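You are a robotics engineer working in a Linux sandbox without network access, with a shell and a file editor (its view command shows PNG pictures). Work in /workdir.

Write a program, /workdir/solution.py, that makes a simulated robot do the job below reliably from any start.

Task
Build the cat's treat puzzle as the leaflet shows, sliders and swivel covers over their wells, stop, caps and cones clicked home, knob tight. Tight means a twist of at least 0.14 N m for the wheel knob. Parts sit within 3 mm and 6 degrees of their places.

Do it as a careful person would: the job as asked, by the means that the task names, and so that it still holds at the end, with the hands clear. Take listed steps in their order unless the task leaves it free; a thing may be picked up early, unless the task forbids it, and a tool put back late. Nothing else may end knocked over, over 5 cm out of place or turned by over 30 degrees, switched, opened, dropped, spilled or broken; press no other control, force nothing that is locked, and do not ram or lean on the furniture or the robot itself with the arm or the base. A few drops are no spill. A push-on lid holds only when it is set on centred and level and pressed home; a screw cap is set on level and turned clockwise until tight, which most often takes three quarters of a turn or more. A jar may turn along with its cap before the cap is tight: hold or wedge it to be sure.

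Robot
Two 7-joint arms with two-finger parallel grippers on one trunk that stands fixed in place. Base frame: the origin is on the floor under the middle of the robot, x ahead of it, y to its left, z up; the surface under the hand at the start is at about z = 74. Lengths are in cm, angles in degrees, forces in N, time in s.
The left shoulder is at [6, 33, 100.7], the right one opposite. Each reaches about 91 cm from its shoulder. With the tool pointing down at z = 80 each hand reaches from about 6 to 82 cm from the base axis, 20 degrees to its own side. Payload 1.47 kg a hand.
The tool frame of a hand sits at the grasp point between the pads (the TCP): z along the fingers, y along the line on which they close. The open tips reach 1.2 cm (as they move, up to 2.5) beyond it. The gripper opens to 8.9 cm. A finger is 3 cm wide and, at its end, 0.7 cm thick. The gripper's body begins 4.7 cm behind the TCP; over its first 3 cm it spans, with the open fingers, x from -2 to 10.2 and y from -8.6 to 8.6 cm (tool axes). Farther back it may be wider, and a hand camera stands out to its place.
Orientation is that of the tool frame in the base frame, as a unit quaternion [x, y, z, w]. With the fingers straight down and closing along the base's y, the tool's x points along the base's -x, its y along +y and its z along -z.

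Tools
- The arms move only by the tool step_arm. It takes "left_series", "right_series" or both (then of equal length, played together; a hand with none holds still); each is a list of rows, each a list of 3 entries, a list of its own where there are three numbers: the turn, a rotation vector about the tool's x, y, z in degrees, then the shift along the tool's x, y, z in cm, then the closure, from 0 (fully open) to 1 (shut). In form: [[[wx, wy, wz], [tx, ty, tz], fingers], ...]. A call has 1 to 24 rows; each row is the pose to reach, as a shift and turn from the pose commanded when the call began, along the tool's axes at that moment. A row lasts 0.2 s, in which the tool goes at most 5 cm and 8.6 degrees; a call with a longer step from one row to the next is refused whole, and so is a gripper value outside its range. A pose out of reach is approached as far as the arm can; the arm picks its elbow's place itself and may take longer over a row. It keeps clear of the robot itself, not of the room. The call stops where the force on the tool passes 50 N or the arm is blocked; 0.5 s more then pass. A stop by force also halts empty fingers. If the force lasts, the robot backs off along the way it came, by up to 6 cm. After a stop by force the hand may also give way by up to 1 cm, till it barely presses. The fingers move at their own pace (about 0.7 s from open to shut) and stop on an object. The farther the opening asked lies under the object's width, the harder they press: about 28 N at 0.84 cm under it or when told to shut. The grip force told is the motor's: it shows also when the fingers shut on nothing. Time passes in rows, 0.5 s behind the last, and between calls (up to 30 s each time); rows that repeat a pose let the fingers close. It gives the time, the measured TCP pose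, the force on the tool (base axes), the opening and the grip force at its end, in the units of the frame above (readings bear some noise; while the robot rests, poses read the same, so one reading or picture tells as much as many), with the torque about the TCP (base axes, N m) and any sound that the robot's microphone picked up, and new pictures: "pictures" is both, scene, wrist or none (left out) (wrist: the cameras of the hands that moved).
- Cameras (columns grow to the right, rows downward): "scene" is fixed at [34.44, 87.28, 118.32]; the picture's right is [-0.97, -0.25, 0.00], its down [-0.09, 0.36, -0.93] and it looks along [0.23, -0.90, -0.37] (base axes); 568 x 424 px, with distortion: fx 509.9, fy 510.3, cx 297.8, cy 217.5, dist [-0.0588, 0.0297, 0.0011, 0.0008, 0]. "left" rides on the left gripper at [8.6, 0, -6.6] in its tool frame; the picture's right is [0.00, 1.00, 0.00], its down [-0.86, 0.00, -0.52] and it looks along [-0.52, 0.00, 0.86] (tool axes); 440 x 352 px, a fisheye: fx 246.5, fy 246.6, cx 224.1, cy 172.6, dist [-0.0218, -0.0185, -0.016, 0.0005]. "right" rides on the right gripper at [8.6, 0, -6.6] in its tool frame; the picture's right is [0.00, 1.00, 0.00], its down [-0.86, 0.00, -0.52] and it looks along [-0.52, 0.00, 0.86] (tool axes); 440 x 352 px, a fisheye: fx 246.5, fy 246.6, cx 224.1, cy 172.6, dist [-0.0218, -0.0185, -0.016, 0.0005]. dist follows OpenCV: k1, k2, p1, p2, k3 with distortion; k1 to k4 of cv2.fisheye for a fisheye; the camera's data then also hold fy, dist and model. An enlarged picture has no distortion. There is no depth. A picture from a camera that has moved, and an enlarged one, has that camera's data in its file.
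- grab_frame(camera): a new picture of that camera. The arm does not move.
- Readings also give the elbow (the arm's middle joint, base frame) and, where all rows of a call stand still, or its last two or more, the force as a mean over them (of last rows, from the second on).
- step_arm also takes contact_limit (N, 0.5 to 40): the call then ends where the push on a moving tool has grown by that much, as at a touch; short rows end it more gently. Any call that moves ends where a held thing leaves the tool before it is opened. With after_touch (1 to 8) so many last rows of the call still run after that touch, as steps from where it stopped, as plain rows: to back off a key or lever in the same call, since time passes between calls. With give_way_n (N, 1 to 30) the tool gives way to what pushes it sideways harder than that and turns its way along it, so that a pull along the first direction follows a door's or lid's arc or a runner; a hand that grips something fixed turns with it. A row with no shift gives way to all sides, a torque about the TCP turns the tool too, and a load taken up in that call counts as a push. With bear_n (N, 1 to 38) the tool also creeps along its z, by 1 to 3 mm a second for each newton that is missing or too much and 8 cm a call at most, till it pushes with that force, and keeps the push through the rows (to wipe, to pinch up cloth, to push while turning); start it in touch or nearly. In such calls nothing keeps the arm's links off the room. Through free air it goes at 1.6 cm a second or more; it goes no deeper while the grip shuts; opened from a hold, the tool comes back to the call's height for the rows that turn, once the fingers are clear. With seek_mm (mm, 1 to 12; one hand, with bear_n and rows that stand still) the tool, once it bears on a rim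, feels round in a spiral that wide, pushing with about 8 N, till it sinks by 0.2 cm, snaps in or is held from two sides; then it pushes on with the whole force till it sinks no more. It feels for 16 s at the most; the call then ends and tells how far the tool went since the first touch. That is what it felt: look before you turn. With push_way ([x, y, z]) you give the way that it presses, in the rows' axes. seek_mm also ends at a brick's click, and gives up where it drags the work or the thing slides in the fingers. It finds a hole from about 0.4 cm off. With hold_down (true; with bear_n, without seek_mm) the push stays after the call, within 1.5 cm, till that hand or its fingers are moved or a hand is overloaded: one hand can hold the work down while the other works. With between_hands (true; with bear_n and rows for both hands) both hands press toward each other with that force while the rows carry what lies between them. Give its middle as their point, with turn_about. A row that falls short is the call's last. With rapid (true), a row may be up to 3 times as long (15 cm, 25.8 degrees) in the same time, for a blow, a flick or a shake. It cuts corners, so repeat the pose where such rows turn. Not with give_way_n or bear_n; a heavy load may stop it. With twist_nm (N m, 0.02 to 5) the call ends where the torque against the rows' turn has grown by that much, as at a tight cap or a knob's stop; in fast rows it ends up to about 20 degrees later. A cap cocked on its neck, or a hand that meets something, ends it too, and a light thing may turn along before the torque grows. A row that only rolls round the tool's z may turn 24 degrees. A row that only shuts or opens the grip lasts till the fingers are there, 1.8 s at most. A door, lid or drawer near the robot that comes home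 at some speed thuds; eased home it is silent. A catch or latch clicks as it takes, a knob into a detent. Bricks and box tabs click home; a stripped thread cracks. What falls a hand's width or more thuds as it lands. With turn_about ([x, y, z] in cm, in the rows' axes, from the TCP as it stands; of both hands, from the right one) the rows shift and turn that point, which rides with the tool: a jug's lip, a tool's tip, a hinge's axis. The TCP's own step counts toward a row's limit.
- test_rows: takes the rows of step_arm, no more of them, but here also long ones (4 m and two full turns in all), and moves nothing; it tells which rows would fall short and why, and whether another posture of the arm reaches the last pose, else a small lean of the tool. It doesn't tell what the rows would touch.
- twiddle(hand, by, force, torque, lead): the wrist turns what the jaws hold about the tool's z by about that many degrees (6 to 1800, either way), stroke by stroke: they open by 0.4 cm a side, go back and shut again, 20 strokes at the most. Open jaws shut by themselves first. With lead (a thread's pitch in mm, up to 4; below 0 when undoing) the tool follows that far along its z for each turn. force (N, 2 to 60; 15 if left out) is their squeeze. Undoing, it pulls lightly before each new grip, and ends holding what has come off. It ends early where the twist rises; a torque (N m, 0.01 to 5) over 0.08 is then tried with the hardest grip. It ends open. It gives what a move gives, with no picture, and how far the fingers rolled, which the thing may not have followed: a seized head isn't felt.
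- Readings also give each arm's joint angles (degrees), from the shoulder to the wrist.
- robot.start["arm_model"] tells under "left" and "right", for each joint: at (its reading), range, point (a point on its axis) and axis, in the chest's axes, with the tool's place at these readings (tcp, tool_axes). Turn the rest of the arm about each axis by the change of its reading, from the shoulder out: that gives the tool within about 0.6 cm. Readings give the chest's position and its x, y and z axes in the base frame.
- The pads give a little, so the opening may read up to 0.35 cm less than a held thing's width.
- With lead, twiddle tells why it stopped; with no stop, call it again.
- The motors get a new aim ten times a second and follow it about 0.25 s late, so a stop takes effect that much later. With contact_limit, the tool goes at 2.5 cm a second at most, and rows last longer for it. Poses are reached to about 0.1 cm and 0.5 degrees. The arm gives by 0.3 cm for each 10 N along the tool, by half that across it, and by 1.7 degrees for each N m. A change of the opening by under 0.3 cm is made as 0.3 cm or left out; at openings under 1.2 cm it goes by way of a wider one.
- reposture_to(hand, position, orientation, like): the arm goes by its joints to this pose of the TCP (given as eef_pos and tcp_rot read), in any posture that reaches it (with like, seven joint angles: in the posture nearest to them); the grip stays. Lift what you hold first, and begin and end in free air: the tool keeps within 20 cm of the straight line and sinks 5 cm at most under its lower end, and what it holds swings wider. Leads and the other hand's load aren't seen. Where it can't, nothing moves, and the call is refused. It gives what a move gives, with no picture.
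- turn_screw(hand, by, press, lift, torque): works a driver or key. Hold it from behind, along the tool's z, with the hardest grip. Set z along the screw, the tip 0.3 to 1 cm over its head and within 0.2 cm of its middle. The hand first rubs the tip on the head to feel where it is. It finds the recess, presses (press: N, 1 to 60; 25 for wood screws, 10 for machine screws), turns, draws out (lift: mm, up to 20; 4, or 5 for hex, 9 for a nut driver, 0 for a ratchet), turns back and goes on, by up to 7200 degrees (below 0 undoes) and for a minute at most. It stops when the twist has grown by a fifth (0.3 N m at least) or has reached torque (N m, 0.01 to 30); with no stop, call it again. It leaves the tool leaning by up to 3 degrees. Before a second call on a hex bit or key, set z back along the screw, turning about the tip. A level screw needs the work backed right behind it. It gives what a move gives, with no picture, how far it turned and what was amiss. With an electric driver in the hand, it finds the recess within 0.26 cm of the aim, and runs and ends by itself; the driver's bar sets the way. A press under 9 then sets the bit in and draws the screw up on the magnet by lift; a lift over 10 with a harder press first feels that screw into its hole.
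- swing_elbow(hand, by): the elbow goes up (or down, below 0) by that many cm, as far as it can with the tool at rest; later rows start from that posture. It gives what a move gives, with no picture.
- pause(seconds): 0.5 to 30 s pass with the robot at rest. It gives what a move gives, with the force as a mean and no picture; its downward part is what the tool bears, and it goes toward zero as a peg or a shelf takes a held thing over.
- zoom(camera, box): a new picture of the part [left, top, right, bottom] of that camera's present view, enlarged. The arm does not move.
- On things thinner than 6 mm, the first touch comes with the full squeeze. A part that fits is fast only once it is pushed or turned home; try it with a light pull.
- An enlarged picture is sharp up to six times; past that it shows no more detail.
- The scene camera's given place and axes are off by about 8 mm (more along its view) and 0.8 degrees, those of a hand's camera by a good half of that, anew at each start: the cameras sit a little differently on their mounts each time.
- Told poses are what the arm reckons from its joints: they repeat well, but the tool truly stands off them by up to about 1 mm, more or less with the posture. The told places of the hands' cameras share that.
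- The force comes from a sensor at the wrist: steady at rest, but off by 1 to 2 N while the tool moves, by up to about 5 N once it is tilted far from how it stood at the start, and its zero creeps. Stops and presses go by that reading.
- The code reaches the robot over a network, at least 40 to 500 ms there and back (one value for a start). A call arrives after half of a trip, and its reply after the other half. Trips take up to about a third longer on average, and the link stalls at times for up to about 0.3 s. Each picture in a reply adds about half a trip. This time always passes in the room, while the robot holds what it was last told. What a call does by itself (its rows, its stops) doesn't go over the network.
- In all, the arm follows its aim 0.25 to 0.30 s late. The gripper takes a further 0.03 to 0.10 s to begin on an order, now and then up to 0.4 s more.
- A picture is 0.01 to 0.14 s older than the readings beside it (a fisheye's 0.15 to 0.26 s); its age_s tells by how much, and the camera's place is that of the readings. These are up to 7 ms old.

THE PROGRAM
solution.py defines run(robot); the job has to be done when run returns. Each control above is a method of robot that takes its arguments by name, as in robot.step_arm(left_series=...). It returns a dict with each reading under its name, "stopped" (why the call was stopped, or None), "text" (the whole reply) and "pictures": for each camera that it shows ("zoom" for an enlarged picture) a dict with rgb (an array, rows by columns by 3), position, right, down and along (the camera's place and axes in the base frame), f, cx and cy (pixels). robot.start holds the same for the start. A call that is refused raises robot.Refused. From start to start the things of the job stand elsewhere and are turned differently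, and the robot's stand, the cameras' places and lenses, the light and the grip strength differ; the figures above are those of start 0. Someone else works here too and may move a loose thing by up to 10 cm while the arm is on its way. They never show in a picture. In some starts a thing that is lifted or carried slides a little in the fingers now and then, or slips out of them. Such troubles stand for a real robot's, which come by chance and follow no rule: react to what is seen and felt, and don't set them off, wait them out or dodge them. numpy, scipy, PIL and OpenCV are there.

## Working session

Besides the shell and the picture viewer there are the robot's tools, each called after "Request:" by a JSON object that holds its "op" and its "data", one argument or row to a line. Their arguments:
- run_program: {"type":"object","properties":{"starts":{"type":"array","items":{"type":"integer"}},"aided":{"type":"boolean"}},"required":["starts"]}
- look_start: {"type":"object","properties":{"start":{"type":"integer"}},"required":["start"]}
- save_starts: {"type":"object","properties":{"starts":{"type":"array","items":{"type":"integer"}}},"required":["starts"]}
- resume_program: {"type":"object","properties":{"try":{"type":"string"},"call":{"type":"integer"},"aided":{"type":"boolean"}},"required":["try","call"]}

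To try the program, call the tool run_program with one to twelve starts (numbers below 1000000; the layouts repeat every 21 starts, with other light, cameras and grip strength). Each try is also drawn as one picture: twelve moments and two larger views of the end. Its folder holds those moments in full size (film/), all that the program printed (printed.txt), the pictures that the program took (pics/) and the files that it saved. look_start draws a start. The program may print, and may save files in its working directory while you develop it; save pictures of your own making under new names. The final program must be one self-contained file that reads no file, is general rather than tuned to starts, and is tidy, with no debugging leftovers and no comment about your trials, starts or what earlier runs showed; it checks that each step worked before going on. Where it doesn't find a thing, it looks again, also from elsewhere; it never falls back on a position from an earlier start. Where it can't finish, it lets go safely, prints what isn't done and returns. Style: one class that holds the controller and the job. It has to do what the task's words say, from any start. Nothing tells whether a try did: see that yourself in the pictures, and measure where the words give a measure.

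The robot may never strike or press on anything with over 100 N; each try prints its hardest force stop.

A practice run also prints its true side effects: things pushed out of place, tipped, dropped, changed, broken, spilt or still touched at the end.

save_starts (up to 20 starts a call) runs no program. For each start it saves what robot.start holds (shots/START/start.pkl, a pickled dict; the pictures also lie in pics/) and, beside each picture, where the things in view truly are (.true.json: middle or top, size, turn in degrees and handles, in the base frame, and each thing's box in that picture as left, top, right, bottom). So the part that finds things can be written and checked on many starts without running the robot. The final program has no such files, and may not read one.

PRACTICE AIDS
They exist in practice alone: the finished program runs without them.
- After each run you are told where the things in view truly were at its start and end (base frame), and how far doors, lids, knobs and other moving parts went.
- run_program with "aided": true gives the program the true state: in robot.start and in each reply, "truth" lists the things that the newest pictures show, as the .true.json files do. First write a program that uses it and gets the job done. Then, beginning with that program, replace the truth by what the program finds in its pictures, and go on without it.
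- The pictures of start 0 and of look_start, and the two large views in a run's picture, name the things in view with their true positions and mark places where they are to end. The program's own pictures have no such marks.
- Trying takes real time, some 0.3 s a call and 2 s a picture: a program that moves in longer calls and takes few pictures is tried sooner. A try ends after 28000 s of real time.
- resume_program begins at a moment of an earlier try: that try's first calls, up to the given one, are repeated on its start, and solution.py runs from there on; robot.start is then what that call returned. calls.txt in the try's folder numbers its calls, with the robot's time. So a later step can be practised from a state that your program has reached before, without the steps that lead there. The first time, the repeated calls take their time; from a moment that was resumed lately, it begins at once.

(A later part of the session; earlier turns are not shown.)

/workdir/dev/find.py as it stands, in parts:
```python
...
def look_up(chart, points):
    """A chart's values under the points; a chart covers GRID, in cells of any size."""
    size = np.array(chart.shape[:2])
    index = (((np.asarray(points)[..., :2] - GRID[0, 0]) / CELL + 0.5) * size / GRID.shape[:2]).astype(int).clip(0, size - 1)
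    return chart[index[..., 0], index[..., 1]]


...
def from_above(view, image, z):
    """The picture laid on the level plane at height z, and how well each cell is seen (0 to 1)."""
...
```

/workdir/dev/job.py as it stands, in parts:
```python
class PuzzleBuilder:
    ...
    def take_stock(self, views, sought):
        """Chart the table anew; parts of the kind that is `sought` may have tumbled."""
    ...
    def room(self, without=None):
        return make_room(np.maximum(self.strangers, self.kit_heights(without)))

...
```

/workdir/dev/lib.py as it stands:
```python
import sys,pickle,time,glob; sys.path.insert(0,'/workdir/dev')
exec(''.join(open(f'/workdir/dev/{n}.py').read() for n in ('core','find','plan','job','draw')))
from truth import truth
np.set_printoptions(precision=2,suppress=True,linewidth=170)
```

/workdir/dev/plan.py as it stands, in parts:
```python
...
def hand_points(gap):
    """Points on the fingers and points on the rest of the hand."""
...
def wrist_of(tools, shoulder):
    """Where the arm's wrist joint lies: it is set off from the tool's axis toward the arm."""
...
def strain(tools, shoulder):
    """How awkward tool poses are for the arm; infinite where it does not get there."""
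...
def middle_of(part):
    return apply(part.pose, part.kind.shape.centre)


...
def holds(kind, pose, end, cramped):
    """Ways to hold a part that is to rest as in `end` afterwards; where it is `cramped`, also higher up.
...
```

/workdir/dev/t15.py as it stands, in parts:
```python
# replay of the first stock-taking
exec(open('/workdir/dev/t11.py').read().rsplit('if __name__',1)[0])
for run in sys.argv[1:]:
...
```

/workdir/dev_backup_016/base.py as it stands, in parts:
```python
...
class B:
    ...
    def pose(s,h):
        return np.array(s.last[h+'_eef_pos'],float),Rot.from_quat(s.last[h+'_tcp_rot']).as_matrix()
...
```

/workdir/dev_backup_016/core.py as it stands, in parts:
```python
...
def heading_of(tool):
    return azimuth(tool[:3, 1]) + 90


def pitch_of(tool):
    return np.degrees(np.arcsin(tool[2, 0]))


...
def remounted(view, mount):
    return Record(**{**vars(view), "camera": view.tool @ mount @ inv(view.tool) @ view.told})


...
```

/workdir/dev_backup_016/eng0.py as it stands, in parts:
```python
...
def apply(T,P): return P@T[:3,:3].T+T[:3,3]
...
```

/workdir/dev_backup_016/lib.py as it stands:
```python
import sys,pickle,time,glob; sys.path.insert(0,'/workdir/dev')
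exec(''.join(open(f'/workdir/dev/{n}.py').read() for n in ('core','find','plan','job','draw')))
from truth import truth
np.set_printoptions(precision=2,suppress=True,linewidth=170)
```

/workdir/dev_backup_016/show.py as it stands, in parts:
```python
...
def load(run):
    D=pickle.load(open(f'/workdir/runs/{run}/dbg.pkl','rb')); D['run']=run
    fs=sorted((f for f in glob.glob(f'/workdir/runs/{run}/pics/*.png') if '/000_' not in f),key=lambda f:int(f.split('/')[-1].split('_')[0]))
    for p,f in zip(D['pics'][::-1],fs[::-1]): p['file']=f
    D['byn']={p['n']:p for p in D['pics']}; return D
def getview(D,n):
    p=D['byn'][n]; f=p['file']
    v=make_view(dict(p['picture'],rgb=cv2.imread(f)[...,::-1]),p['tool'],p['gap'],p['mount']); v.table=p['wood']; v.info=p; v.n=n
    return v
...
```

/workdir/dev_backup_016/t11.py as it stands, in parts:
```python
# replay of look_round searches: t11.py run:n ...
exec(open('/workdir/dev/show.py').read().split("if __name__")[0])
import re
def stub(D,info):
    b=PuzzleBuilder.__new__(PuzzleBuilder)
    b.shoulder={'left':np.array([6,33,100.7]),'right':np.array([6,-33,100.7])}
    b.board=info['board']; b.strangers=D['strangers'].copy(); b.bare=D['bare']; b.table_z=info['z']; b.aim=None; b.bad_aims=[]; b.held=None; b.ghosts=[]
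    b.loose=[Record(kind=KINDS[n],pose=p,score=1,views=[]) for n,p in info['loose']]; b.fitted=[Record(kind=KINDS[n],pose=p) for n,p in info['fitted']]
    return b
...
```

Request:
{"op": "run_program", "data": {
  "starts": [8,9,11,12]
}}

```text
start 8: the program ran to its end; ended at 1710 s after 1080 calls; force stops 0; side effects: none; picture: runs/017_start8/film.png
truly, at the start (base frame, cm): puzzle board middle [66.0, -0.5, 77.0], turned -90.0 degrees; red slider middle [49.9, -3.0, 75.3], turned -43.0 degrees; yellow slider middle [43.9, 13.7, 75.3], turned 149.0 degrees; green slider middle [36.5, 13.3, 75.3], turned -56.0 degrees; blue slider middle [68.5, 45.1, 75.3], turned 27.0 degrees; swivel cover middle [84.0, 28.4, 75.2], turned -71.0 degrees; swivel cover middle [70.2, 32.1, 75.2], turned -26.0 degrees; swivel cover middle [63.1, 22.1, 75.2], turned 126.0 degrees; treat hat middle [80.9, 0.6, 75.4], turned -7.0 degrees; treat hat middle [47.9, -29.9, 75.4], turned 134.0 degrees; treat wheel middle [75.1, -25.0, 75.3], turned -58.0 degrees; track stop middle [41.3, -2.9, 75.3], turned 76.0 degrees; pin cap middle [44.7, 22.3, 74.8], turned 97.0 degrees; pin cap middle [55.9, 19.6, 74.8], turned -166.0 degrees; pin cap middle [62.8, 40.3, 74.8], turned 127.0 degrees; paw cone middle [63.1, -36.5, 75.1], turned 23.0 degrees
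truly, at the end (base frame, cm): puzzle board middle [66.0, -0.5, 77.0], turned -90.0 degrees; red slider middle [58.5, 11.3, 77.5], turned -89.0 degrees; yellow slider middle [58.4, 6.1, 77.5], turned 90.0 degrees; green slider middle [58.5, 0.9, 77.5], turned -90.0 degrees; blue slider middle [58.5, -4.3, 77.5], turned -90.0 degrees; swivel cover middle [72.1, 6.8, 77.4], turned -89.0 degrees; swivel cover middle [72.1, 2.2, 77.4], turned -90.0 degrees; swivel cover middle [72.1, 11.7, 77.4], turned -90.0 degrees; treat hat middle [64.7, 5.2, 77.6], turned 52.0 degrees; treat hat middle [64.7, 11.4, 77.6], turned 86.0 degrees; treat wheel middle [71.4, -8.3, 77.5], turned -56.0 degrees; track stop middle [58.5, -9.3, 77.5], turned 90.0 degrees; pin cap middle [74.4, 11.7, 77.8], turned 12.0 degrees; pin cap middle [74.4, 6.9, 77.8], turned 149.0 degrees; pin cap middle [74.4, 2.1, 77.8], turned 154.0 degrees; paw cone middle [64.2, -1.1, 78.2], turned 116.0 degrees
The puzzle is built.

start 9: the program ran to its end; ended at 681 s after 384 calls; force stops 0; side effects: none; picture: runs/017_start9/film.png
truly, at the start (base frame, cm): puzzle board middle [49.2, -5.7, 77.0], turned 5.0 degrees; red slider middle [42.5, 26.1, 75.3], turned 103.0 degrees; yellow slider middle [70.7, 5.3, 75.3], turned -95.0 degrees; green slider middle [56.8, 29.5, 75.3], turned -137.0 degrees; blue slider middle [87.6, 26.8, 75.3], turned -22.0 degrees; swivel cover middle [75.5, 32.4, 75.2], turned 172.0 degrees; swivel cover middle [48.4, 13.6, 75.2], turned 10.0 degrees; swivel cover middle [73.2, 14.1, 75.2], turned -88.0 degrees; treat hat middle [88.9, -27.1, 75.4], turned 32.0 degrees; treat hat middle [74.0, -46.5, 75.4], turned -11.0 degrees; treat wheel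 middle [55.6, -49.9, 75.3], turned -162.0 degrees; track stop middle [59.5, -27.4, 75.3], turned -112.0 degrees; pin cap middle [54.8, 9.8, 74.8], turned 155.0 degrees; pin cap middle [64.5, 30.2, 74.8], turned 16.0 degrees; pin cap middle [60.9, 13.6, 74.8], turned -131.0 degrees; paw cone middle [51.0, -28.5, 75.1], turned 40.0 degrees
truly, at the end (base frame, cm): puzzle board middle [49.2, -5.7, 77.0], turned 5.0 degrees; red slider middle [38.1, -14.0, 77.5], turned 4.0 degrees; yellow slider middle [43.3, -13.6, 77.5], turned -175.0 degrees; green slider middle [48.5, -13.2, 77.5], turned -175.0 degrees; blue slider middle [87.6, 26.8, 75.3], turned -22.0 degrees; swivel cover middle [75.5, 32.4, 75.2], turned 172.0 degrees; swivel cover middle [48.4, 13.6, 75.2], turned 10.0 degrees; swivel cover middle [73.2, 14.1, 75.2], turned -88.0 degrees; treat hat middle [88.9, -27.1, 75.4], turned 32.0 degrees; treat hat middle [74.0, -46.5, 75.4], turned -11.0 degrees; treat wheel middle [55.6, -49.9, 75.3], turned -162.0 degrees; track stop middle [59.5, -27.4, 75.3], turned -112.0 degrees; pin cap middle [54.8, 9.8, 74.8], turned 155.0 degrees; pin cap middle [64.5, 30.2, 74.8], turned 16.0 degrees; pin cap middle [60.9, 13.6, 74.8], turned -131.0 degrees; paw cone middle [51.0, -28.5, 75.1], turned 40.0 degrees
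Not done: blue slider, stop, cover, cover, cover, cap, cap, cap, hat, hat, cone, cone, cone, cone, wheel, knob

start 11: the program ran to its end; ended at 1416 s after 881 calls; force stops 0; side effects: none; picture: runs/017_start11/film.png
truly, at the start (base frame, cm): puzzle board middle [69.3, -3.6, 77.0], turned -89.0 degrees; red slider middle [64.3, 18.2, 75.3], turned 170.0 degrees; yellow slider middle [52.2, 35.3, 75.3], turned -90.0 degrees; green slider middle [79.1, 39.5, 75.3], turned -6.0 degrees; blue slider middle [75.7, 26.2, 75.3], turned 164.0 degrees; swivel cover middle [70.7, 35.1, 75.2], turned 95.0 degrees; swivel cover middle [52.7, 19.0, 75.2], turned 164.0 degrees; swivel cover middle [68.8, 49.2, 75.2], turned 154.0 degrees; treat hat middle [48.1, 8.6, 75.4], turned -171.0 degrees; treat hat middle [60.8, -34.8, 75.4], turned -46.0 degrees; treat wheel middle [76.6, -42.6, 75.3], turned -13.0 degrees; track stop middle [58.9, -41.8, 75.3], turned -177.0 degrees; pin cap middle [40.5, 23.1, 74.8], turned -96.0 degrees; pin cap middle [58.7, 22.7, 74.8], turned -117.0 degrees; pin cap middle [72.9, 16.4, 74.8], turned -62.0 degrees; paw cone middle [53.3, -8.5, 75.1], turned -158.0 degrees
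truly, at the end (base frame, cm): puzzle board middle [69.2, -3.7, 77.0], turned -89.0 degrees; red slider middle [61.6, 7.9, 77.5], turned 90.0 degrees; yellow slider middle [61.7, 2.8, 77.5], turned -89.0 degrees; green slider middle [61.7, -2.5, 77.5], turned -90.0 degrees; blue slider middle [61.8, -7.6, 77.5], turned 91.0 degrees; swivel cover middle [75.3, -1.0, 77.4], turned -88.0 degrees; swivel cover middle [75.1, 8.7, 77.4], turned -89.0 degrees; swivel cover middle [75.2, 3.9, 77.4], turned -89.0 degrees; treat hat middle [67.9, 2.0, 77.6], turned 176.0 degrees; treat hat middle [67.7, 8.2, 77.6], turned -44.0 degrees; treat wheel middle [74.8, -11.3, 77.5], turned 4.0 degrees; track stop middle [61.9, -12.6, 77.5], turned -90.0 degrees; pin cap middle [77.4, 8.7, 77.8], turned 169.0 degrees; pin cap middle [77.6, -0.9, 77.8], turned -86.0 degrees; pin cap middle [77.5, 3.9, 77.8], turned -43.0 degrees; paw cone middle [67.5, -4.3, 78.2], turned -132.0 degrees
The puzzle is built.

start 12: the program ran to its end; ended at 1505 s after 971 calls; force stops 0; side effects: none; picture: runs/017_start12/film.png
truly, at the start (base frame, cm): puzzle board middle [64.7, -3.5, 77.0], turned -90.0 degrees; red slider middle [75.0, 32.6, 75.3], turned -78.0 degrees; yellow slider middle [52.9, 23.6, 75.3], turned 20.0 degrees; green slider middle [66.6, 39.5, 75.3], turned -61.0 degrees; blue slider middle [60.0, 26.6, 75.3], turned 69.0 degrees; swivel cover middle [37.8, 17.4, 75.2], turned 138.0 degrees; swivel cover middle [50.4, 37.8, 75.2], turned -175.0 degrees; swivel cover middle [58.4, 16.7, 75.2], turned 88.0 degrees; treat hat middle [71.6, -26.2, 75.4], turned -55.0 degrees; treat hat middle [40.9, -13.3, 75.4], turned -63.0 degrees;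 treat wheel middle [80.2, -45.9, 75.3], turned -137.0 degrees; track stop middle [43.9, -3.8, 75.3], turned -4.0 degrees; pin cap middle [65.1, 20.5, 74.8], turned 3.0 degrees; pin cap middle [44.9, 31.9, 74.8], turned -54.0 degrees; pin cap middle [49.4, 0.4, 74.8], turned -26.0 degrees; paw cone middle [32.3, -12.7, 75.1], turned -71.0 degrees
truly, at the end (base frame, cm): puzzle board middle [64.7, -3.5, 77.0], turned -90.0 degrees; red slider middle [57.1, 8.1, 77.5], turned 90.0 degrees; yellow slider middle [57.1, 3.1, 77.5], turned -90.0 degrees; green slider middle [57.1, -2.1, 77.5], turned -90.0 degrees; blue slider middle [57.3, -7.5, 77.5], turned -90.0 degrees; swivel cover middle [70.7, 3.9, 77.4], turned -90.0 degrees; swivel cover middle [70.7, 8.8, 77.4], turned -90.0 degrees; swivel cover middle [70.8, -0.9, 77.4], turned -90.0 degrees; treat hat middle [63.4, 8.4, 77.6], turned -26.0 degrees; treat hat middle [63.4, 2.1, 77.6], turned -65.0 degrees; treat wheel middle [70.2, -11.3, 77.5], turned -123.0 degrees; track stop middle [57.2, -12.4, 77.5], turned -88.0 degrees; pin cap middle [73.0, 8.7, 77.8], turned -39.0 degrees; pin cap middle [73.1, -0.9, 77.8], turned -169.0 degrees; pin cap middle [73.0, 3.9, 77.8], turned -84.0 degrees; paw cone middle [63.0, -16.7, 78.2], turned -128.0 degrees
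The puzzle is built.
```

```bash
cd /workdir; grep -n -E 'stock|calib|!!|>> (put|take|surv)|leant|REFUSED|SCREWED|found|LOWERED.*False|END|Trace|==' runs/017_start9/log.txt | cut -c1-330 | head -60
```

```text
3:== red slider #2 t=7
4: >> survey #2
7:calib right z 74.01 [0.14 0.22 -0.06][0.3 0.0 0.3] [49.29 -5.56 76.22]
10:calib left z 74.01 [-0.03 0.18 0.07][-0.3 -0.3 -0.1] [49.25 -5.54 76.21]
11:stock 19 con(56,-35)0.94 hat(89,-27)0.93 hat(74,-46)0.93 con(75,-20)0.93 con(34,-36)0.91 kno(41,-26)0.91 sto(59,-27)0.91 con(51,-28)0.87 yel(71,5)0.86 whe(56,-50)0.86 cov(48,14)0.86 cov(76,32)0.85 gre(57,29)0.85 cov(73,14)0.84 cap(61,14)0.84 red(42,26)0.83 blu(88,27)0.80 cap(55,10)0.77 cap(65,30)0.76
12:!! inspect #45 RuntimeError('the red slider is not where it was')
17: found red[34.8 25.1 75.3]0.94/0
37:== yellow slider #82 t=142
59:== green slider #117 t=191
83:== blue slider #156 t=243
84:!! route #156 RuntimeError('no hand can take the blue slider where it lies')
87: found blu[87.7 26.9 75.3]0.95/0
88:!! route #163 RuntimeError('no hand can take the blue slider where it lies')
91: found 
92: >> survey #169
96:stock 15 con(56,-35)0.95 con(75,-20)0.94 hat(74,-46)0.93 hat(89,-27)0.91 kno(41,-26)0.91 cov(48,14)0.90 sto(60,-27)0.89 con(51,-28)0.88 con(34,-35)0.88 cap(61,14)0.88 cov(76,33)0.87 whe(56,-50)0.86 cov(73,14)0.86 cap(55,10)0.82 cap(65,30)0.73
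97: >> survey #188
102:stock 15 con(56,-35)0.95 con(75,-20)0.93 hat(74,-46)0.93 hat(89,-27)0.92 kno(41,-26)0.90 con(34,-35)0.90 sto(59,-27)0.90 con(51,-28)0.89 cov(48,14)0.88 cap(61,14)0.87 whe(56,-50)0.87 cov(76,33)0.85 cov(73,14)0.84 cap(55,10)0.83 cap(65,30)0.73
103:!! fetch #209 RuntimeError('no blue slider could be fetched')
105: >> survey #209
108:stock 16 con(56,-35)0.95 con(75,-20)0.93 hat(89,-27)0.93 hat(74,-46)0.92 sto(59,-27)0.91 kno(41,-26)0.90 con(34,-35)0.90 con(51,-28)0.89 cap(61,14)0.88 cov(48,14)0.87 cov(73,14)0.85 cov(76,33)0.85 whe(56,-50)0.84 cap(55,10)0.83 cap(65,30)0.82 blu(88,27)0.80
109:!! route #230 RuntimeError('no hand can take the blue slider where it lies')
113: found blu[87.7 26.9 75.3]0.94/0
114:!! route #239 RuntimeError('no hand can take the blue slider where it lies')
117: found 
118: >> survey #245
122:stock 15 con(56,-35)0.95 hat(74,-46)0.95 hat(89,-27)0.94 con(75,-20)0.93 kno(41,-26)0.91 cov(48,14)0.89 con(34,-35)0.88 sto(59,-27)0.88 con(51,-28)0.87 cov(76,33)0.87 whe(56,-50)0.86 cap(61,14)0.85 cov(73,14)0.85 cap(55,10)0.83 cap(64,30)0.79
123: >> survey #264
128:stock 15 con(56,-35)0.94 hat(74,-46)0.93 con(75,-20)0.93 hat(89,-27)0.92 con(34,-35)0.91 kno(41,-26)0.89 sto(59,-27)0.89 whe(56,-50)0.88 cov(48,14)0.88 cap(55,10)0.87 con(51,-28)0.87 cov(76,32)0.85 cap(65,30)0.84 cap(61,14)0.84 cov(73,14)0.83
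129:!! fetch #285 RuntimeError('no blue slider could be fetched')
131: >> survey #285
134:stock 16 con(56,-35)0.94 hat(89,-27)0.93 con(75,-20)0.93 hat(74,-46)0.92 kno(41,-26)0.91 con(34,-35)0.90 sto(60,-27)0.90 whe(56,-50)0.88 con(51,-28)0.88 cov(48,14)0.87 cap(61,14)0.86 cov(76,32)0.86 cov(73,14)0.86 blu(88,27)0.84 cap(65,30)0.78 cap(55,10)0.78
135:!! route #306 RuntimeError('no hand can take the blue slider where it lies')
139: found blu[87.7 26.9 75.3]0.95/0
140:!! route #315 RuntimeError('no hand can take the blue slider where it lies')
143: found 
144: >> survey #321
148:stock 15 con(56,-35)0.96 hat(89,-27)0.95 hat(74,-46)0.92 con(75,-20)0.92 sto(59,-27)0.91 cap(61,14)0.90 con(34,-35)0.89 con(51,-28)0.89 whe(56,-50)0.88 kno(41,-26)0.87 cov(48,14)0.87 cap(55,10)0.85 cov(76,33)0.84 cov(73,14)0.84 cap(64,30)0.79
149: >> survey #340
154:stock 15 hat(74,-46)0.95 con(56,-35)0.94 con(75,-20)0.93 hat(89,-27)0.92 kno(41,-26)0.91 con(34,-35)0.90 sto(59,-27)0.90 cap(64,30)0.89 con(51,-28)0.88 whe(56,-50)0.87 cap(61,14)0.86 cov(48,14)0.85 cov(73,14)0.85 cov(76,32)0.85 cap(55,10)0.83
155:!! fetch #361 RuntimeError('no blue slider could be fetched')
157: >> survey #361
160:stock 16 con(56,-35)0.95 hat(74,-46)0.94 hat(89,-27)0.94 con(75,-20)0.94 kno(41,-26)0.91 sto(59,-27)0.89 cov(48,14)0.89 con(34,-35)0.88 con(51,-28)0.88 cap(55,10)0.88 whe(56,-50)0.87 cap(61,14)0.87 cov(73,14)0.85 cov(76,32)0.84 blu(88,27)0.82 cap(64,30)0.75
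161:!! route #382 RuntimeError('no hand can take the blue slider where it lies')
163:END calls 384 real 744 cpu 141
```

```bash
cd /workdir; for s in 8 11 12; do echo start $s; grep -E '!!|>> (put|take|surv)|leant|REFUSED|SCREWED|found|LOWERED.*False|END|Trace' runs/017_start$s/log.txt | cut -c1-150; done
```

```text
start 8
 >> survey #2
 LOWERED yellow slider False beside 3.0 left 1.06 calls 4 gave(tool) [0.01 -0.01] board [0.01 0.01] pitch -1 [26 55 23 64 -21 66 -41]
 LOWERED stop False beside 3.1 left 1.04 calls 4 gave(tool) [-0.05 0.02] board [-0.05 -0.02] pitch -2 [26 56 25 62 -23 69 -41]
 LOWERED cover False beside 2.9 left 0.68 calls 9 gave(tool) [-0.26 0.07] board [-0.01 -0.27] pitch 20 [17 41 6 94 -10 26 13]
 LOWERED cover False beside 1.3 left 0.50 calls 7 gave(tool) [0.01 -0.05] board [-0.04 0.03] pitch 18 [17 42 7 90 -11 30 9]
 LOWERED cover False beside 2.2 left 0.41 calls 7 gave(tool) [-0.07 0.01] board [-0.02 -0.07] pitch 11 [16 47 8 78 -9 44 7]
 LOWERED cover False beside 4.2 left 0.62 calls 5 gave(tool) [0.00 -0.02] board [-0.02 0.01] pitch 4 [17 54 9 64 -8 59 4]
 LOWERED cover False beside 3.9 left 0.60 calls 5 gave(tool) [-0.00 -0.01] board [-0.01 -0.00] pitch 4 [17 54 8 64 -9 58 4]
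 LOWERED cover False beside 6.0 left 0.62 calls 4 gave(tool) [0.03 -0.05] board [-0.03 0.05] pitch 4 [17 54 9 64 -8 59 3]
!! insert #300 RuntimeError('the cover does not go in')
 >> put_aside #301
 LOWERED cover False beside -0.3 left 0.24 calls 10 gave(tool) [-0.12 0.01] board [-0.05 -0.11] pitch 11 [18 51 10 73 -8 46 -2]
 LOWERED cover False beside 4.7 left 0.63 calls 9 gave(tool) [-0.18 0.20] board [0.07 -0.26] pitch 8 [19 53 10 66 -8 53 -3]
 LOWERED cover False beside 3.6 left 1.16 calls 5 gave(tool) [0.06 -0.05] board [-0.01 0.08] pitch -1 [23 71 8 30 -7 80 -5]
 LOWERED cover False beside 3.7 left 1.02 calls 4 gave(tool) [-0.08 0.12] board [0.06 -0.13] pitch -2 [24 72 6 30 -6 81 -6]
 LOWERED cover False beside 3.9 left 0.46 calls 4 gave(tool) [0.10 0.04] board [0.09 0.06] pitch -2 [24 72 6 31 -6 80 -6]
 LOWERED cover False beside 3.4 left 0.49 calls 7 gave(tool) [-0.03 0.02] board [0.00 -0.03] pitch -2 [24 74 5 25 -4 82 -6]
!! insert #446 RuntimeError('the cover does not go in')
 >> put_aside #447
!! travel #742 RuntimeError('the right arm was stopped in row 10 (right hand): the held thing left the tool; the commanded pose is now the measured on
 found con[47.8 -20.1 75.1]0.88/90
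 SCREWED #1067 turned 2166 [0.05 0.09 -1.08]
END calls 1080 real 4197 cpu 55
start 11
 >> survey #2
 LOWERED red slider False beside 2.7 left 0.82 calls 5 gave(tool) [0.09 -0.10] board [0.03 0.13] pitch 11 [29 54 15 66 -11 51 -16]
 LOWERED blue slider False beside 2.7 left 0.84 calls 5 gave(tool) [-0.01 0.04] board [0.01 -0.04] pitch 11 [27 54 18 66 -13 51 -15]
 LOWERED cone False beside -0.3 left 0.84 calls 7 gave(tool) [0.01 -0.04] board [-0.04 -0.01] pitch -0 [15 54 16 65 -15 63 0]
 LOWERED cone False beside -0.2 left 0.84 calls 7 gave(tool) [-0.03 0.01] board [0.02 -0.02] pitch -1 [15 55 17 64 -15 64 -1]
 LOWERED cone False beside -0.5 left 0.90 calls 7 gave(tool) [0.03 0.02] board [0.00 0.04] pitch -1 [15 55 16 63 -15 64 -1]
 LOWERED cone False beside -0.7 left 0.81 calls 7 gave(tool) [0.05 -0.04] board [-0.06 -0.01] pitch 0 [4 44 14 83 -12 54 -40]
 SCREWED #857 turned 2168 [-0.09 -0.02 -1.09]
END calls 881 real 3411 cpu 47
start 12
 >> survey #2
!! grasp #48 RuntimeError('the fingers did not close on the red slider')
!! inspect #51 RuntimeError('the red slider is not where it was')
 found red[84.4 32.6 75.3]0.89/0
!! route #57 RuntimeError('no hand can take the red slider where it lies')
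 found red[84.4 32.7 75.3]0.87/0
!! route #63 RuntimeError('no hand can take the red slider where it lies')
 found 
 >> survey #69
 >> survey #88
!! fetch #109 RuntimeError('no red slider could be fetched')
 >> survey #109
 LOWERED green slider False beside 2.4 left 0.94 calls 4 gave(tool) [0.12 -0.02] board [0.09 0.08] pitch 0 [32 55 17 62 -15 65 -11]
 LOWERED cover False beside 3.1 left 1.79 calls 4 gave(tool) [0.03 0.05] board [0.05 -0.03] pitch 12 [14 53 20 69 -11 51 -28]
 SCREWED #954 turned 2169 [-0.06 0.02 -0.75]
END calls 971 real 3280 cpu 103
```

View /workdir/runs/017_start9/film.png

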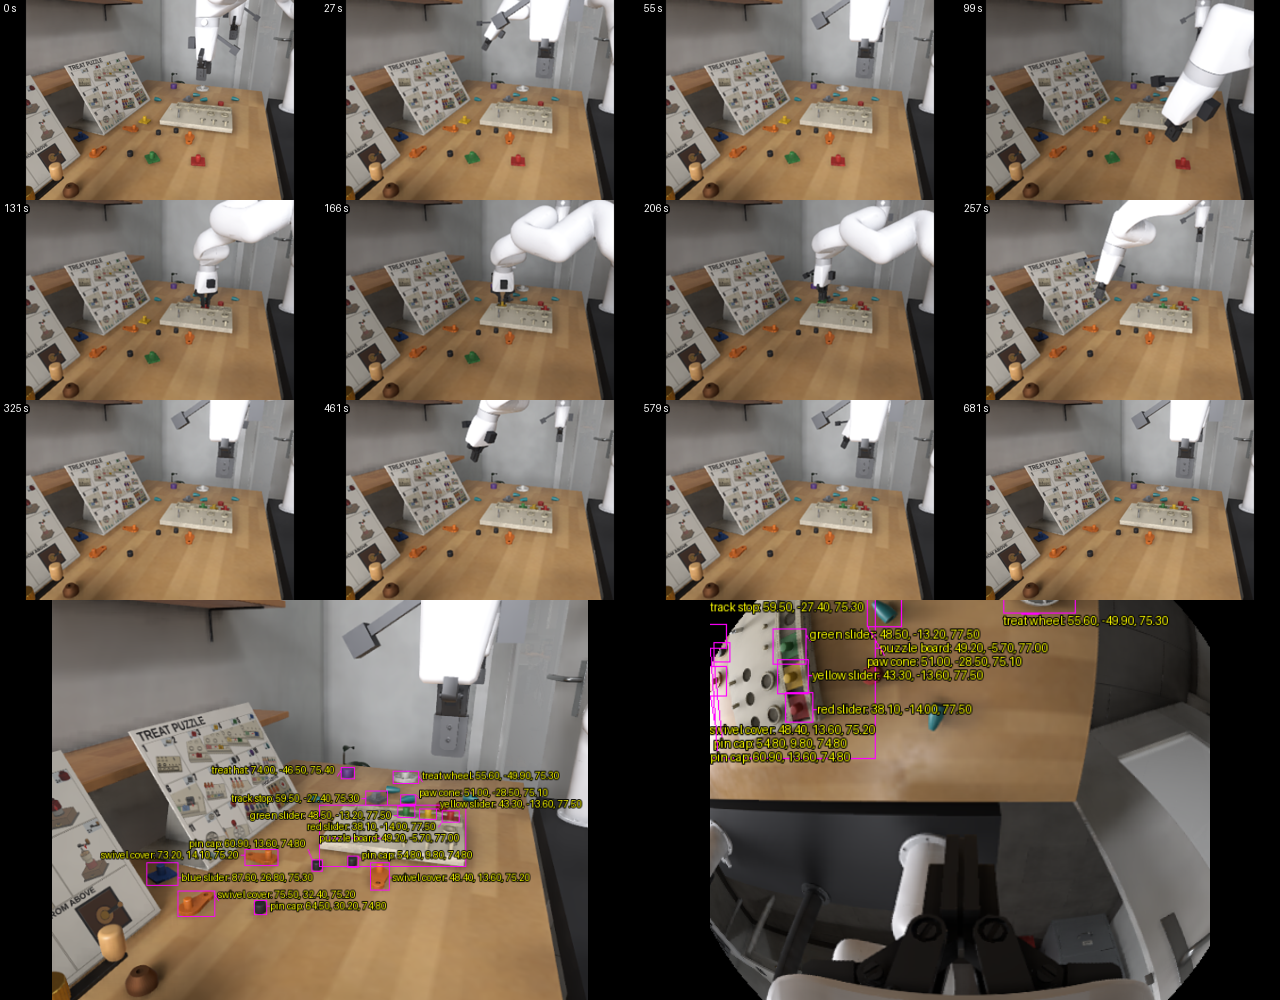

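```bash
cd /workdir; cat > dev/t16.py <<'E'
exec(open('/workdir/dev/t11.py').read().rsplit('if __name__',1)[0])
ims=[]
for run in sys.argv[1:]:
    D=load(run); info=next(p for p in D['pics'] if len(p['loose'])>10); b=stub(D,info); b.fitted=[]
    vs=[getview(D,n) for n in sorted(D['byn'])[:8]]
    for v in vs: v.table=next(p['wood'] for p in D['pics'][::-1] if p['hand']==v.info['hand'])
    vs=[remounted(v,D['mount'][v.info['hand']]) for v in vs]; b.take_stock(vs,None)
    acc=w=0
    for v in vs:
        rgb,seen=from_above(v,v.rgb,74); acc=acc+rgb*seen[...,None]**3; w=w+seen**3
    top=np.uint8(255*acc/(w[...,None]+1e-9)).repeat(2,0).repeat(2,1)
    h=cv2.applyColorMap(np.uint8((b.room().heights-74)*8),cv2.COLORMAP_JET)[...,::-1]
    ims+= [np.ascontiguousarray(top[::-1,::-1]),np.ascontiguousarray(h[::-1,::-1])]
cv2.imwrite('/workdir/v/a.png',np.vstack([np.hstack(ims[i:i+2]) for i in range(0,len(ims),2)])[...,::-1])
E
python3 dev/t16.py 017_start9 017_start12; sed -n '/== cover/,/== cap/p' runs/017_start8/log.txt | cut -c1-140 | sed -n 1,75p
```

```text
== cover #201 t=336
 inspect #203 left [63.11 22.09 75.31] moved [-0.13 0.01 0.10] score 0.96 tilt 0
 #205 l step contact=6 [64.67 23.18 77.61] F [-0.5 -0.2 -0.3] Tz 0.00 gap 2.81  
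 picked left final pitch 0 cost 1.7 gap 1.39 [-10 39 24 96 -19 49 -78]
 held #209 [-0.02 0.09 0.05][0.3 0.3 -0.4] sh 0.92/109 x1
 board #210 [0.02 0.09 -0.09][0.1 0.0 -0.0] z 76.30 sh 0.82/1218 x1
 #211 l step contact=8 [70.27 11.73 82.24] F [-0.4 0.1 -0.7] Tz 0.00 gap 1.39  
 held #212 [-0.02 -0.02 0.01][-0.0 -0.1 -0.2] sh 0.91/108 x1
 board #213 [0.01 -0.04 0.01][-0.0 -0.0 -0.0] z 76.31 sh 0.79/1080 x1
 #214 l step contact=8 [70.28 11.76 82.35] F [-0.5 0.0 -0.7] Tz 0.00 gap 1.39  
 #215 l step contact=4 [70.26 11.68 79.80] F [-0.7 0.1 0.2] Tz 0.01 gap 1.39 TOUCH 
 LOWERED cover True beside -0.1 left -0.01 calls 1 gave(tool) [-0.07 0.04] board [0.08 -0.02] pitch -0 [20 52 -3 68 3 60 61]
 board #220 [-0.02 0.03 0.00][-0.0 0.0 0.0] z 76.31 sh 0.77/1604 x1
 CHECK #219 cover [-0.04 0.03 0.00][0.1 -0.0 -0.6] True sh 0.97/110 x1
== cover #220 t=367
 inspect #222 left [84.03 28.23 75.34] moved [-0.16 -0.05 0.14] score 0.97 tilt 0
 #224 l step contact=6 [81.88 27.57 77.96] F [0.2 0.0 -0.4] Tz 0.01 gap 2.81  
 picked left final pitch 20 cost 3.5 gap 1.39 [4 57 1 66 -6 37 13]
 held #228 [0.03 0.05 -0.01][0.9 -0.4 -1.2] sh 0.92/124 x1
 board #229 [0.08 -0.09 0.03][-0.1 -0.0 0.0] z 76.34 sh 0.88/798 x1
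 #230 l step contact=8 [69.76 6.95 82.62] F [-0.1 0.2 -0.6] Tz 0.00 gap 1.39  
 held #231 [0.02 -0.02 0.02][0.3 -0.0 0.3] sh 0.94/125 x1
 board #232 [-0.03 -0.02 -0.06][0.0 0.0 -0.0] z 76.28 sh 0.87/735 x1
 #233 l step contact=8 [69.86 6.99 82.52] F [-0.1 0.3 -0.5] Tz 0.00 gap 1.39  
 #234 l step contact=4 [69.88 7.00 81.99] F [0.4 0.1 -0.5] Tz -0.01 gap 1.39 TOUCH 
 LOWERED cover False beside 2.9 left 0.68 calls 9 gave(tool) [-0.26 0.07] board [-0.01 -0.27] pitch 20 [17 41 6 94 -10 26 13]
 held #244 [0.05 0.09 -0.07][0.0 1.4 -5.0] sh 0.63/119 x6
 board #245 [0.02 -0.01 0.05][-0.0 -0.0 -0.0] z 76.33 sh 0.88/734 x1
 #246 l step contact=8 [69.92 6.94 82.62] F [0.3 0.2 -0.8] Tz -0.01 gap 1.39  
 held #247 [0.01 -0.03 -0.01][-0.0 0.8 0.6] sh 0.67/117 x6
 board #248 [-0.04 0.01 -0.00][-0.0 -0.0 0.0] z 76.33 sh 0.85/800 x1
 #249 l step contact=8 [69.85 6.95 82.53] F [0.2 0.0 -0.9] Tz 0.01 gap 1.39  
 #250 l step contact=4 [69.88 6.98 81.03] F [-0.2 0.1 -0.2] Tz 0.01 gap 1.39 TOUCH 
 LOWERED cover False beside 1.3 left 0.50 calls 7 gave(tool) [0.01 -0.05] board [-0.04 0.03] pitch 18 [17 42 7 90 -11 30 9]
 held #258 [0.16 -0.01 0.12][0.2 7.8 -0.4] sh 0.53/118 x6
 board #259 [0.00 0.02 0.02][-0.0 -0.0 -0.0] z 76.35 sh 0.86/773 x1
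 #260 l step contact=8 [70.32 6.77 82.64] F [0.2 -0.2 -0.6] Tz 0.01 gap 1.39  
 held #261 [-0.02 0.02 0.05][-0.0 -0.3 -0.1] sh 0.52/120 x6
 board #262 [0.01 0.01 -0.07][0.0 0.0 0.1] z 76.28 sh 0.79/1017 x1
 #263 l step contact=8 [70.42 6.82 82.64] F [0.0 0.1 -0.8] Tz 0.00 gap 1.39  
 #264 l step contact=4 [70.37 6.89 81.09] F [0.2 0.0 -0.6] Tz 0.01 gap 1.39 TOUCH 
 LOWERED cover False beside 2.2 left 0.41 calls 7 gave(tool) [-0.07 0.01] board [-0.02 -0.07] pitch 11 [16 47 8 78 -9 44 7]
 held #272 [-0.11 -0.02 0.04][-0.1 7.1 -1.0] sh 0.48/115 x6
 board #273 [-0.01 0.01 0.05][-0.0 0.0 -0.1] z 76.33 sh 0.84/1014 x1
 #274 l step contact=8 [70.66 6.63 82.72] F [-0.2 0.3 -0.9] Tz 0.00 gap 1.39  
 held #275 [-0.03 0.01 0.07][0.2 -0.6 -0.5] sh 0.50/116 x6
 board #276 [0.00 0.01 -0.03][0.0 -0.0 -0.0] z 76.30 sh 0.74/1105 x1
 #277 l step contact=8 [70.66 6.61 82.85] F [-0.3 0.1 -0.8] Tz 0.00 gap 1.39  
 #278 l step contact=4 [70.66 6.63 80.98] F [0.1 0.1 -0.8] Tz 0.00 gap 1.39 TOUCH 
 LOWERED cover False beside 4.2 left 0.62 calls 5 gave(tool) [0.00 -0.02] board [-0.02 0.01] pitch 4 [17 54 9 64 -8 59 4]
 held #284 [-0.12 -0.02 0.02][-0.0 -0.1 -0.4] sh 0.46/117 x6
 board #285 [-0.02 -0.01 0.04][0.0 0.0 -0.0] z 76.34 sh 0.78/1099 x1
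 #286 l step contact=8 [70.89 6.45 82.76] F [0.0 0.2 -0.9] Tz 0.00 gap 1.39  
 #287 l step contact=4 [70.90 6.45 80.96] F [-0.7 0.2 -0.3] Tz 0.01 gap 1.39 TOUCH 
 LOWERED cover False beside 3.9 left 0.60 calls 5 gave(tool) [-0.00 -0.01] board [-0.01 -0.00] pitch 4 [17 54 8 64 -9 58 4]
 held #293 [0.00 -0.00 0.02][0.3 0.1 -0.1] sh 0.49/116 x6
 board #294 [-0.01 -0.01 -0.03][-0.0 -0.0 0.0] z 76.31 sh 0.76/1114 x1
 #295 l step contact=8 [70.88 6.68 82.83] F [0.1 0.0 -0.8] Tz 0.00 gap 1.39  
 #296 l step contact=4 [70.93 6.71 80.96] F [-0.4 0.1 -0.4] Tz 0.00 gap 1.39 TOUCH 
 LOWERED cover False beside 6.0 left 0.62 calls 4 gave(tool) [0.03 -0.05] board [-0.03 0.05] pitch 4 [17 54 9 64 -8 59 3]
!! insert #300 RuntimeError('the cover does not go in')
 >> recover #300
 #301 r paus seconds=1 [35.99 -40.04 107.99] F [-0.1 -0.7 -0.5] Tz 0.02 gap 0.00  
 >> put_aside #301
 #302 l step contact=15 [70.81 6.59 86.84] F [-0.1 0.0 -1.0] Tz 0.01 gap 1.39  
 #304 l step contact=5 [46.80 7.78 78.81] F [-0.1 0.0 -0.8] Tz 0.00 gap 1.39  
 #305 l step contact=3 [46.85 7.71 78.38] F [0.1 0.1 -0.6] Tz -0.01 gap 1.39 TOUCH 
 >> look_over_board #308
 parked left [19 8 13 128 -4 41 12]
 parked right [3 15 21 115 -10 31 6]
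 inspect #320 left [48.50 7.47 75.31] moved [0.43 -0.47 -0.24] score 0.95 tilt 0
 #322 l step contact=6 [46.60 7.74 77.52] F [-0.4 0.0 -0.6] Tz 0.00 gap 2.75  
 picked left final pitch 0 cost 1.9 gap 1.39 [12 19 20 126 -11 36 -29]
 held #326 [0.02 0.03 0.03][0.2 1.2 -0.5] sh 0.92/115 x1
 board #327 [-0.00 0.07 0.06][0.1 -0.0 0.1] z 76.27 sh 0.77/1099 x1
```

View /workdir/v/a.png

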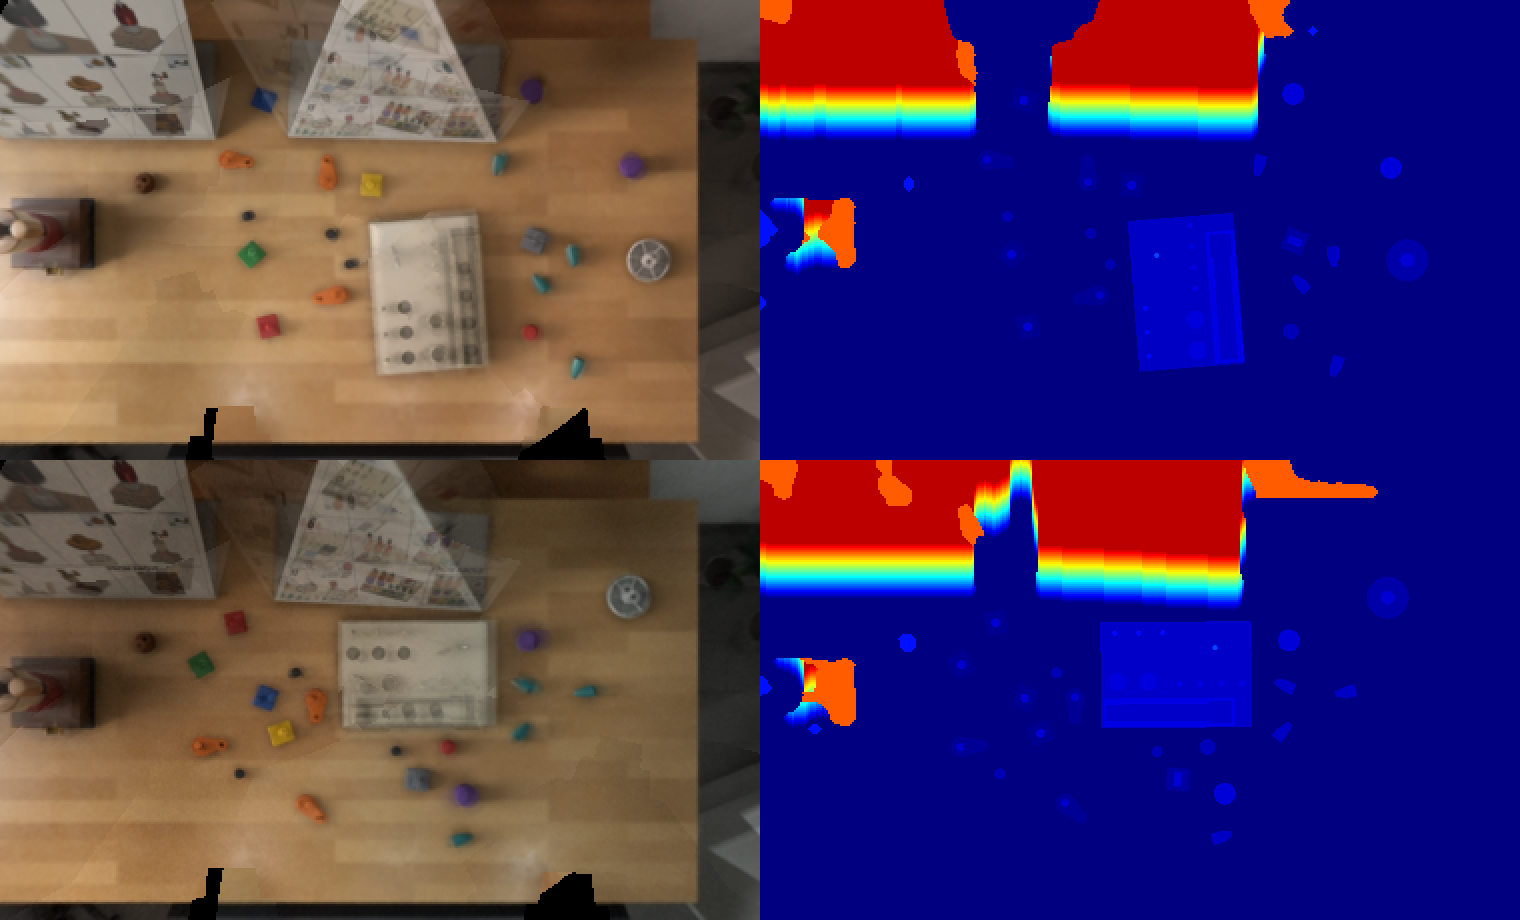

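```bash
cd /workdir; cat > dev/t17.py <<'E'
exec(open('/workdir/dev/t11.py').read().rsplit('if __name__',1)[0])
D=load('017_start9'); info=next(p for p in D['pics'] if len(p['loose'])>10); b=stub(D,info)
part=next(p for p in b.loose if p.kind.name=='blue slider'); room=b.room(without=part); sh=b.shoulder['left']
print(middle_of(part), [(y,float(look_up(room.heights,(88,y)))-74) for y in np.arange(20,24,.5)])
out=[]
for way in holds(part.kind,part.pose,part.pose,False):
    tool=part.pose@way.tool; s=strain(tool,sh)
    if np.isfinite(s):
        fingers, body = (apply(tool, points) for points in hand_points(round(way.width+1.4, 1))); wrist=wrist_of(tool,sh)
        c=(body[:, 2] - look_up(room.far, body))-.7; k=c.argmin()
        out.append((c.min(),'h %.0f p %.0f strain %.1f fing %.1f body %.1f at %s wrist %.1f'%(heading_of(tool),pitch_of(tool),s,(fingers[:, 2] - look_up(room.near, fingers)).min(),c.min(),hand_points(3.0)[1][k],wrist[2] - look_up(room.wide, wrist) - 7)))
for c,l in sorted(out)[::-1][:12]: print(l)
E
python3 dev/t17.py; sed -n '/== cover #2[2-9][0-9]/,/== cap/p' runs/017_start8/log.txt | grep -E 'held|LOWERED|picked|==' | cut -c1-140 | sed -n '20,70p'
```

```text
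[87.65 26.97 75.28] [(np.float64(20.0), 21.614136394969506), (np.float64(20.5), 21.614136394969506), (np.float64(21.0), 20.53413647126345), (np.float64(21.5), 19.454136547557397), (np.float64(22.0), 0.014136013499779665), (np.float64(22.5), 0.014136013499779665), (np.float64(23.0), 0.014136013499779665), (np.float64(23.5), 0.014136013499779665)]
h -22 p 50 strain 63.8 fing 1.1 body -3.2 at [ 1.9   5.7  -2.93] wrist 6.3
h -7 p 50 strain 84.0 fing 1.1 body -8.6 at [ 1.9   5.7  -2.93] wrist 4.4
h -7 p 40 strain 12.0 fing 1.1 body -10.5 at [ 1.9   5.7  -2.93] wrist 9.5
h -37 p 50 strain 26.3 fing 1.1 body -11.1 at [-1.9  -5.7  -5.31] wrist 7.8
h -37 p 40 strain 4.8 fing 1.1 body -11.4 at [10.2  3.  -4.7] wrist 11.1
h -22 p 40 strain 7.2 fing 1.1 body -12.5 at [10.2  3.  -4.7] wrist 10.0
h -7 p 30 strain 3.6 fing 1.2 body -12.6 at [ 1.9   5.7  -2.93] wrist 13.0
h 8 p 50 strain 74.5 fing 1.1 body -12.9 at [ 1.9   5.7  -2.93] wrist 4.9
h 8 p 40 strain 9.5 fing 1.1 body -14.8 at [ 1.9   5.7  -2.93] wrist 9.7
h 8 p 30 strain 3.8 fing 1.2 body -16.9 at [ 1.9   5.7  -2.93] wrist 13.2
h -22 p 30 strain 4.2 fing 1.2 body -17.5 at [10.2  3.  -4.7] wrist 13.4
h -52 p 50 strain 7.1 fing 1.1 body -18.0 at [-3.8 -5.5 -5.2] wrist 10.7
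 held #326 [0.02 0.03 0.03][0.2 1.2 -0.5] sh 0.92/115 x1
 held #329 [-0.00 0.02 0.01][0.1 0.7 0.3] sh 0.92/116 x1
 LOWERED cover True beside -0.3 left 0.08 calls 1 gave(tool) [0.05 0.07] board [0.08 -0.03] pitch -2 [16 61 12 52 -13 70 -33]
== cover #337 t=534
 picked left final pitch 10 cost 1.8 gap 1.39 [12 38 -9 95 -1 38 40]
 held #345 [-0.05 0.06 0.01][0.5 -1.1 -1.0] sh 0.85/118 x1
 held #348 [0.02 -0.03 0.00][0.2 -0.1 0.1] sh 0.89/118 x1
 LOWERED cover False beside -0.3 left 0.24 calls 10 gave(tool) [-0.12 0.01] board [-0.05 -0.11] pitch 11 [18 51 10 73 -8 46 -2]
 held #362 [0.11 0.01 0.01][0.3 3.0 -0.9] sh 0.85/117 x1
 LOWERED cover False beside 4.7 left 0.63 calls 9 gave(tool) [-0.18 0.20] board [0.07 -0.26] pitch 8 [19 53 10 66 -8 53 -3]
 held #375 [0.15 0.02 0.02][0.1 8.1 -0.2] sh 0.38/118 x6
 held #378 [0.21 -0.01 0.11][-0.1 11.5 -2.8] sh 0.76/118 x6
 held #381 [0.06 -0.00 -0.03][-0.3 1.1 0.1] sh 0.87/118 x1
 held #384 [0.04 0.00 -0.06][-0.3 0.9 0.4] sh 0.88/118 x1
 LOWERED cover False beside 3.6 left 1.16 calls 5 gave(tool) [0.06 -0.05] board [-0.01 0.08] pitch -1 [23 71 8 30 -7 80 -5]
 held #393 [0.02 -0.02 -0.04][0.7 1.4 -0.9] sh 0.93/118 x1
 held #396 [0.05 -0.01 -0.03][0.2 0.7 0.4] sh 0.93/118 x1
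 held #399 [0.01 -0.00 -0.01][0.1 0.3 0.2] sh 0.92/118 x1
 held #402 [-0.01 -0.01 -0.02][-0.0 0.1 0.2] sh 0.92/118 x1
 LOWERED cover False beside 3.7 left 1.02 calls 4 gave(tool) [-0.08 0.12] board [0.06 -0.13] pitch -2 [24 72 6 30 -6 81 -6]
 held #410 [0.03 0.01 0.02][-0.1 0.4 -0.1] sh 0.90/118 x1
 held #413 [0.00 0.00 -0.00][-0.1 0.0 0.0] sh 0.89/118 x1
 held #416 [0.00 -0.00 -0.00][-0.1 0.0 0.0] sh 0.89/118 x1
 held #419 [-0.00 0.00 0.00][-0.0 -0.0 0.0] sh 0.91/118 x1
 LOWERED cover False beside 3.9 left 0.46 calls 4 gave(tool) [0.10 0.04] board [0.09 0.06] pitch -2 [24 72 6 31 -6 80 -6]
 held #427 [-0.02 0.01 0.01][-0.3 0.0 0.5] sh 0.89/118 x1
 held #430 [0.01 0.00 -0.01][-0.1 0.1 0.1] sh 0.90/119 x1
 held #433 [0.00 0.00 -0.00][-0.0 0.0 0.0] sh 0.91/119 x1
 held #436 [-0.00 0.00 0.00][-0.0 0.0 0.1] sh 0.91/119 x1
 LOWERED cover False beside 3.4 left 0.49 calls 7 gave(tool) [-0.03 0.02] board [0.00 -0.03] pitch -2 [24 74 5 25 -4 82 -6]
 picked right final pitch 10 cost 2.6 gap 1.39 [20 26 23 120 -25 28 32]
 held #469 [-0.08 0.11 -0.05][0.1 -0.2 -1.0] sh 0.87/107 x1
 held #472 [-0.02 0.01 0.00][0.1 0.1 -0.2] sh 0.90/107 x1
 LOWERED cover True beside 1.1 left -0.01 calls 1 gave(tool) [-0.04 0.00] board [0.02 -0.03] pitch 10 [18 58 19 61 -20 53 9]
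== cap #480 t=706
```

```bash
cd /workdir; python3 dev/show.py 017_start8 4 0.8 231 244 258 275 
```

```text
(no output)
```

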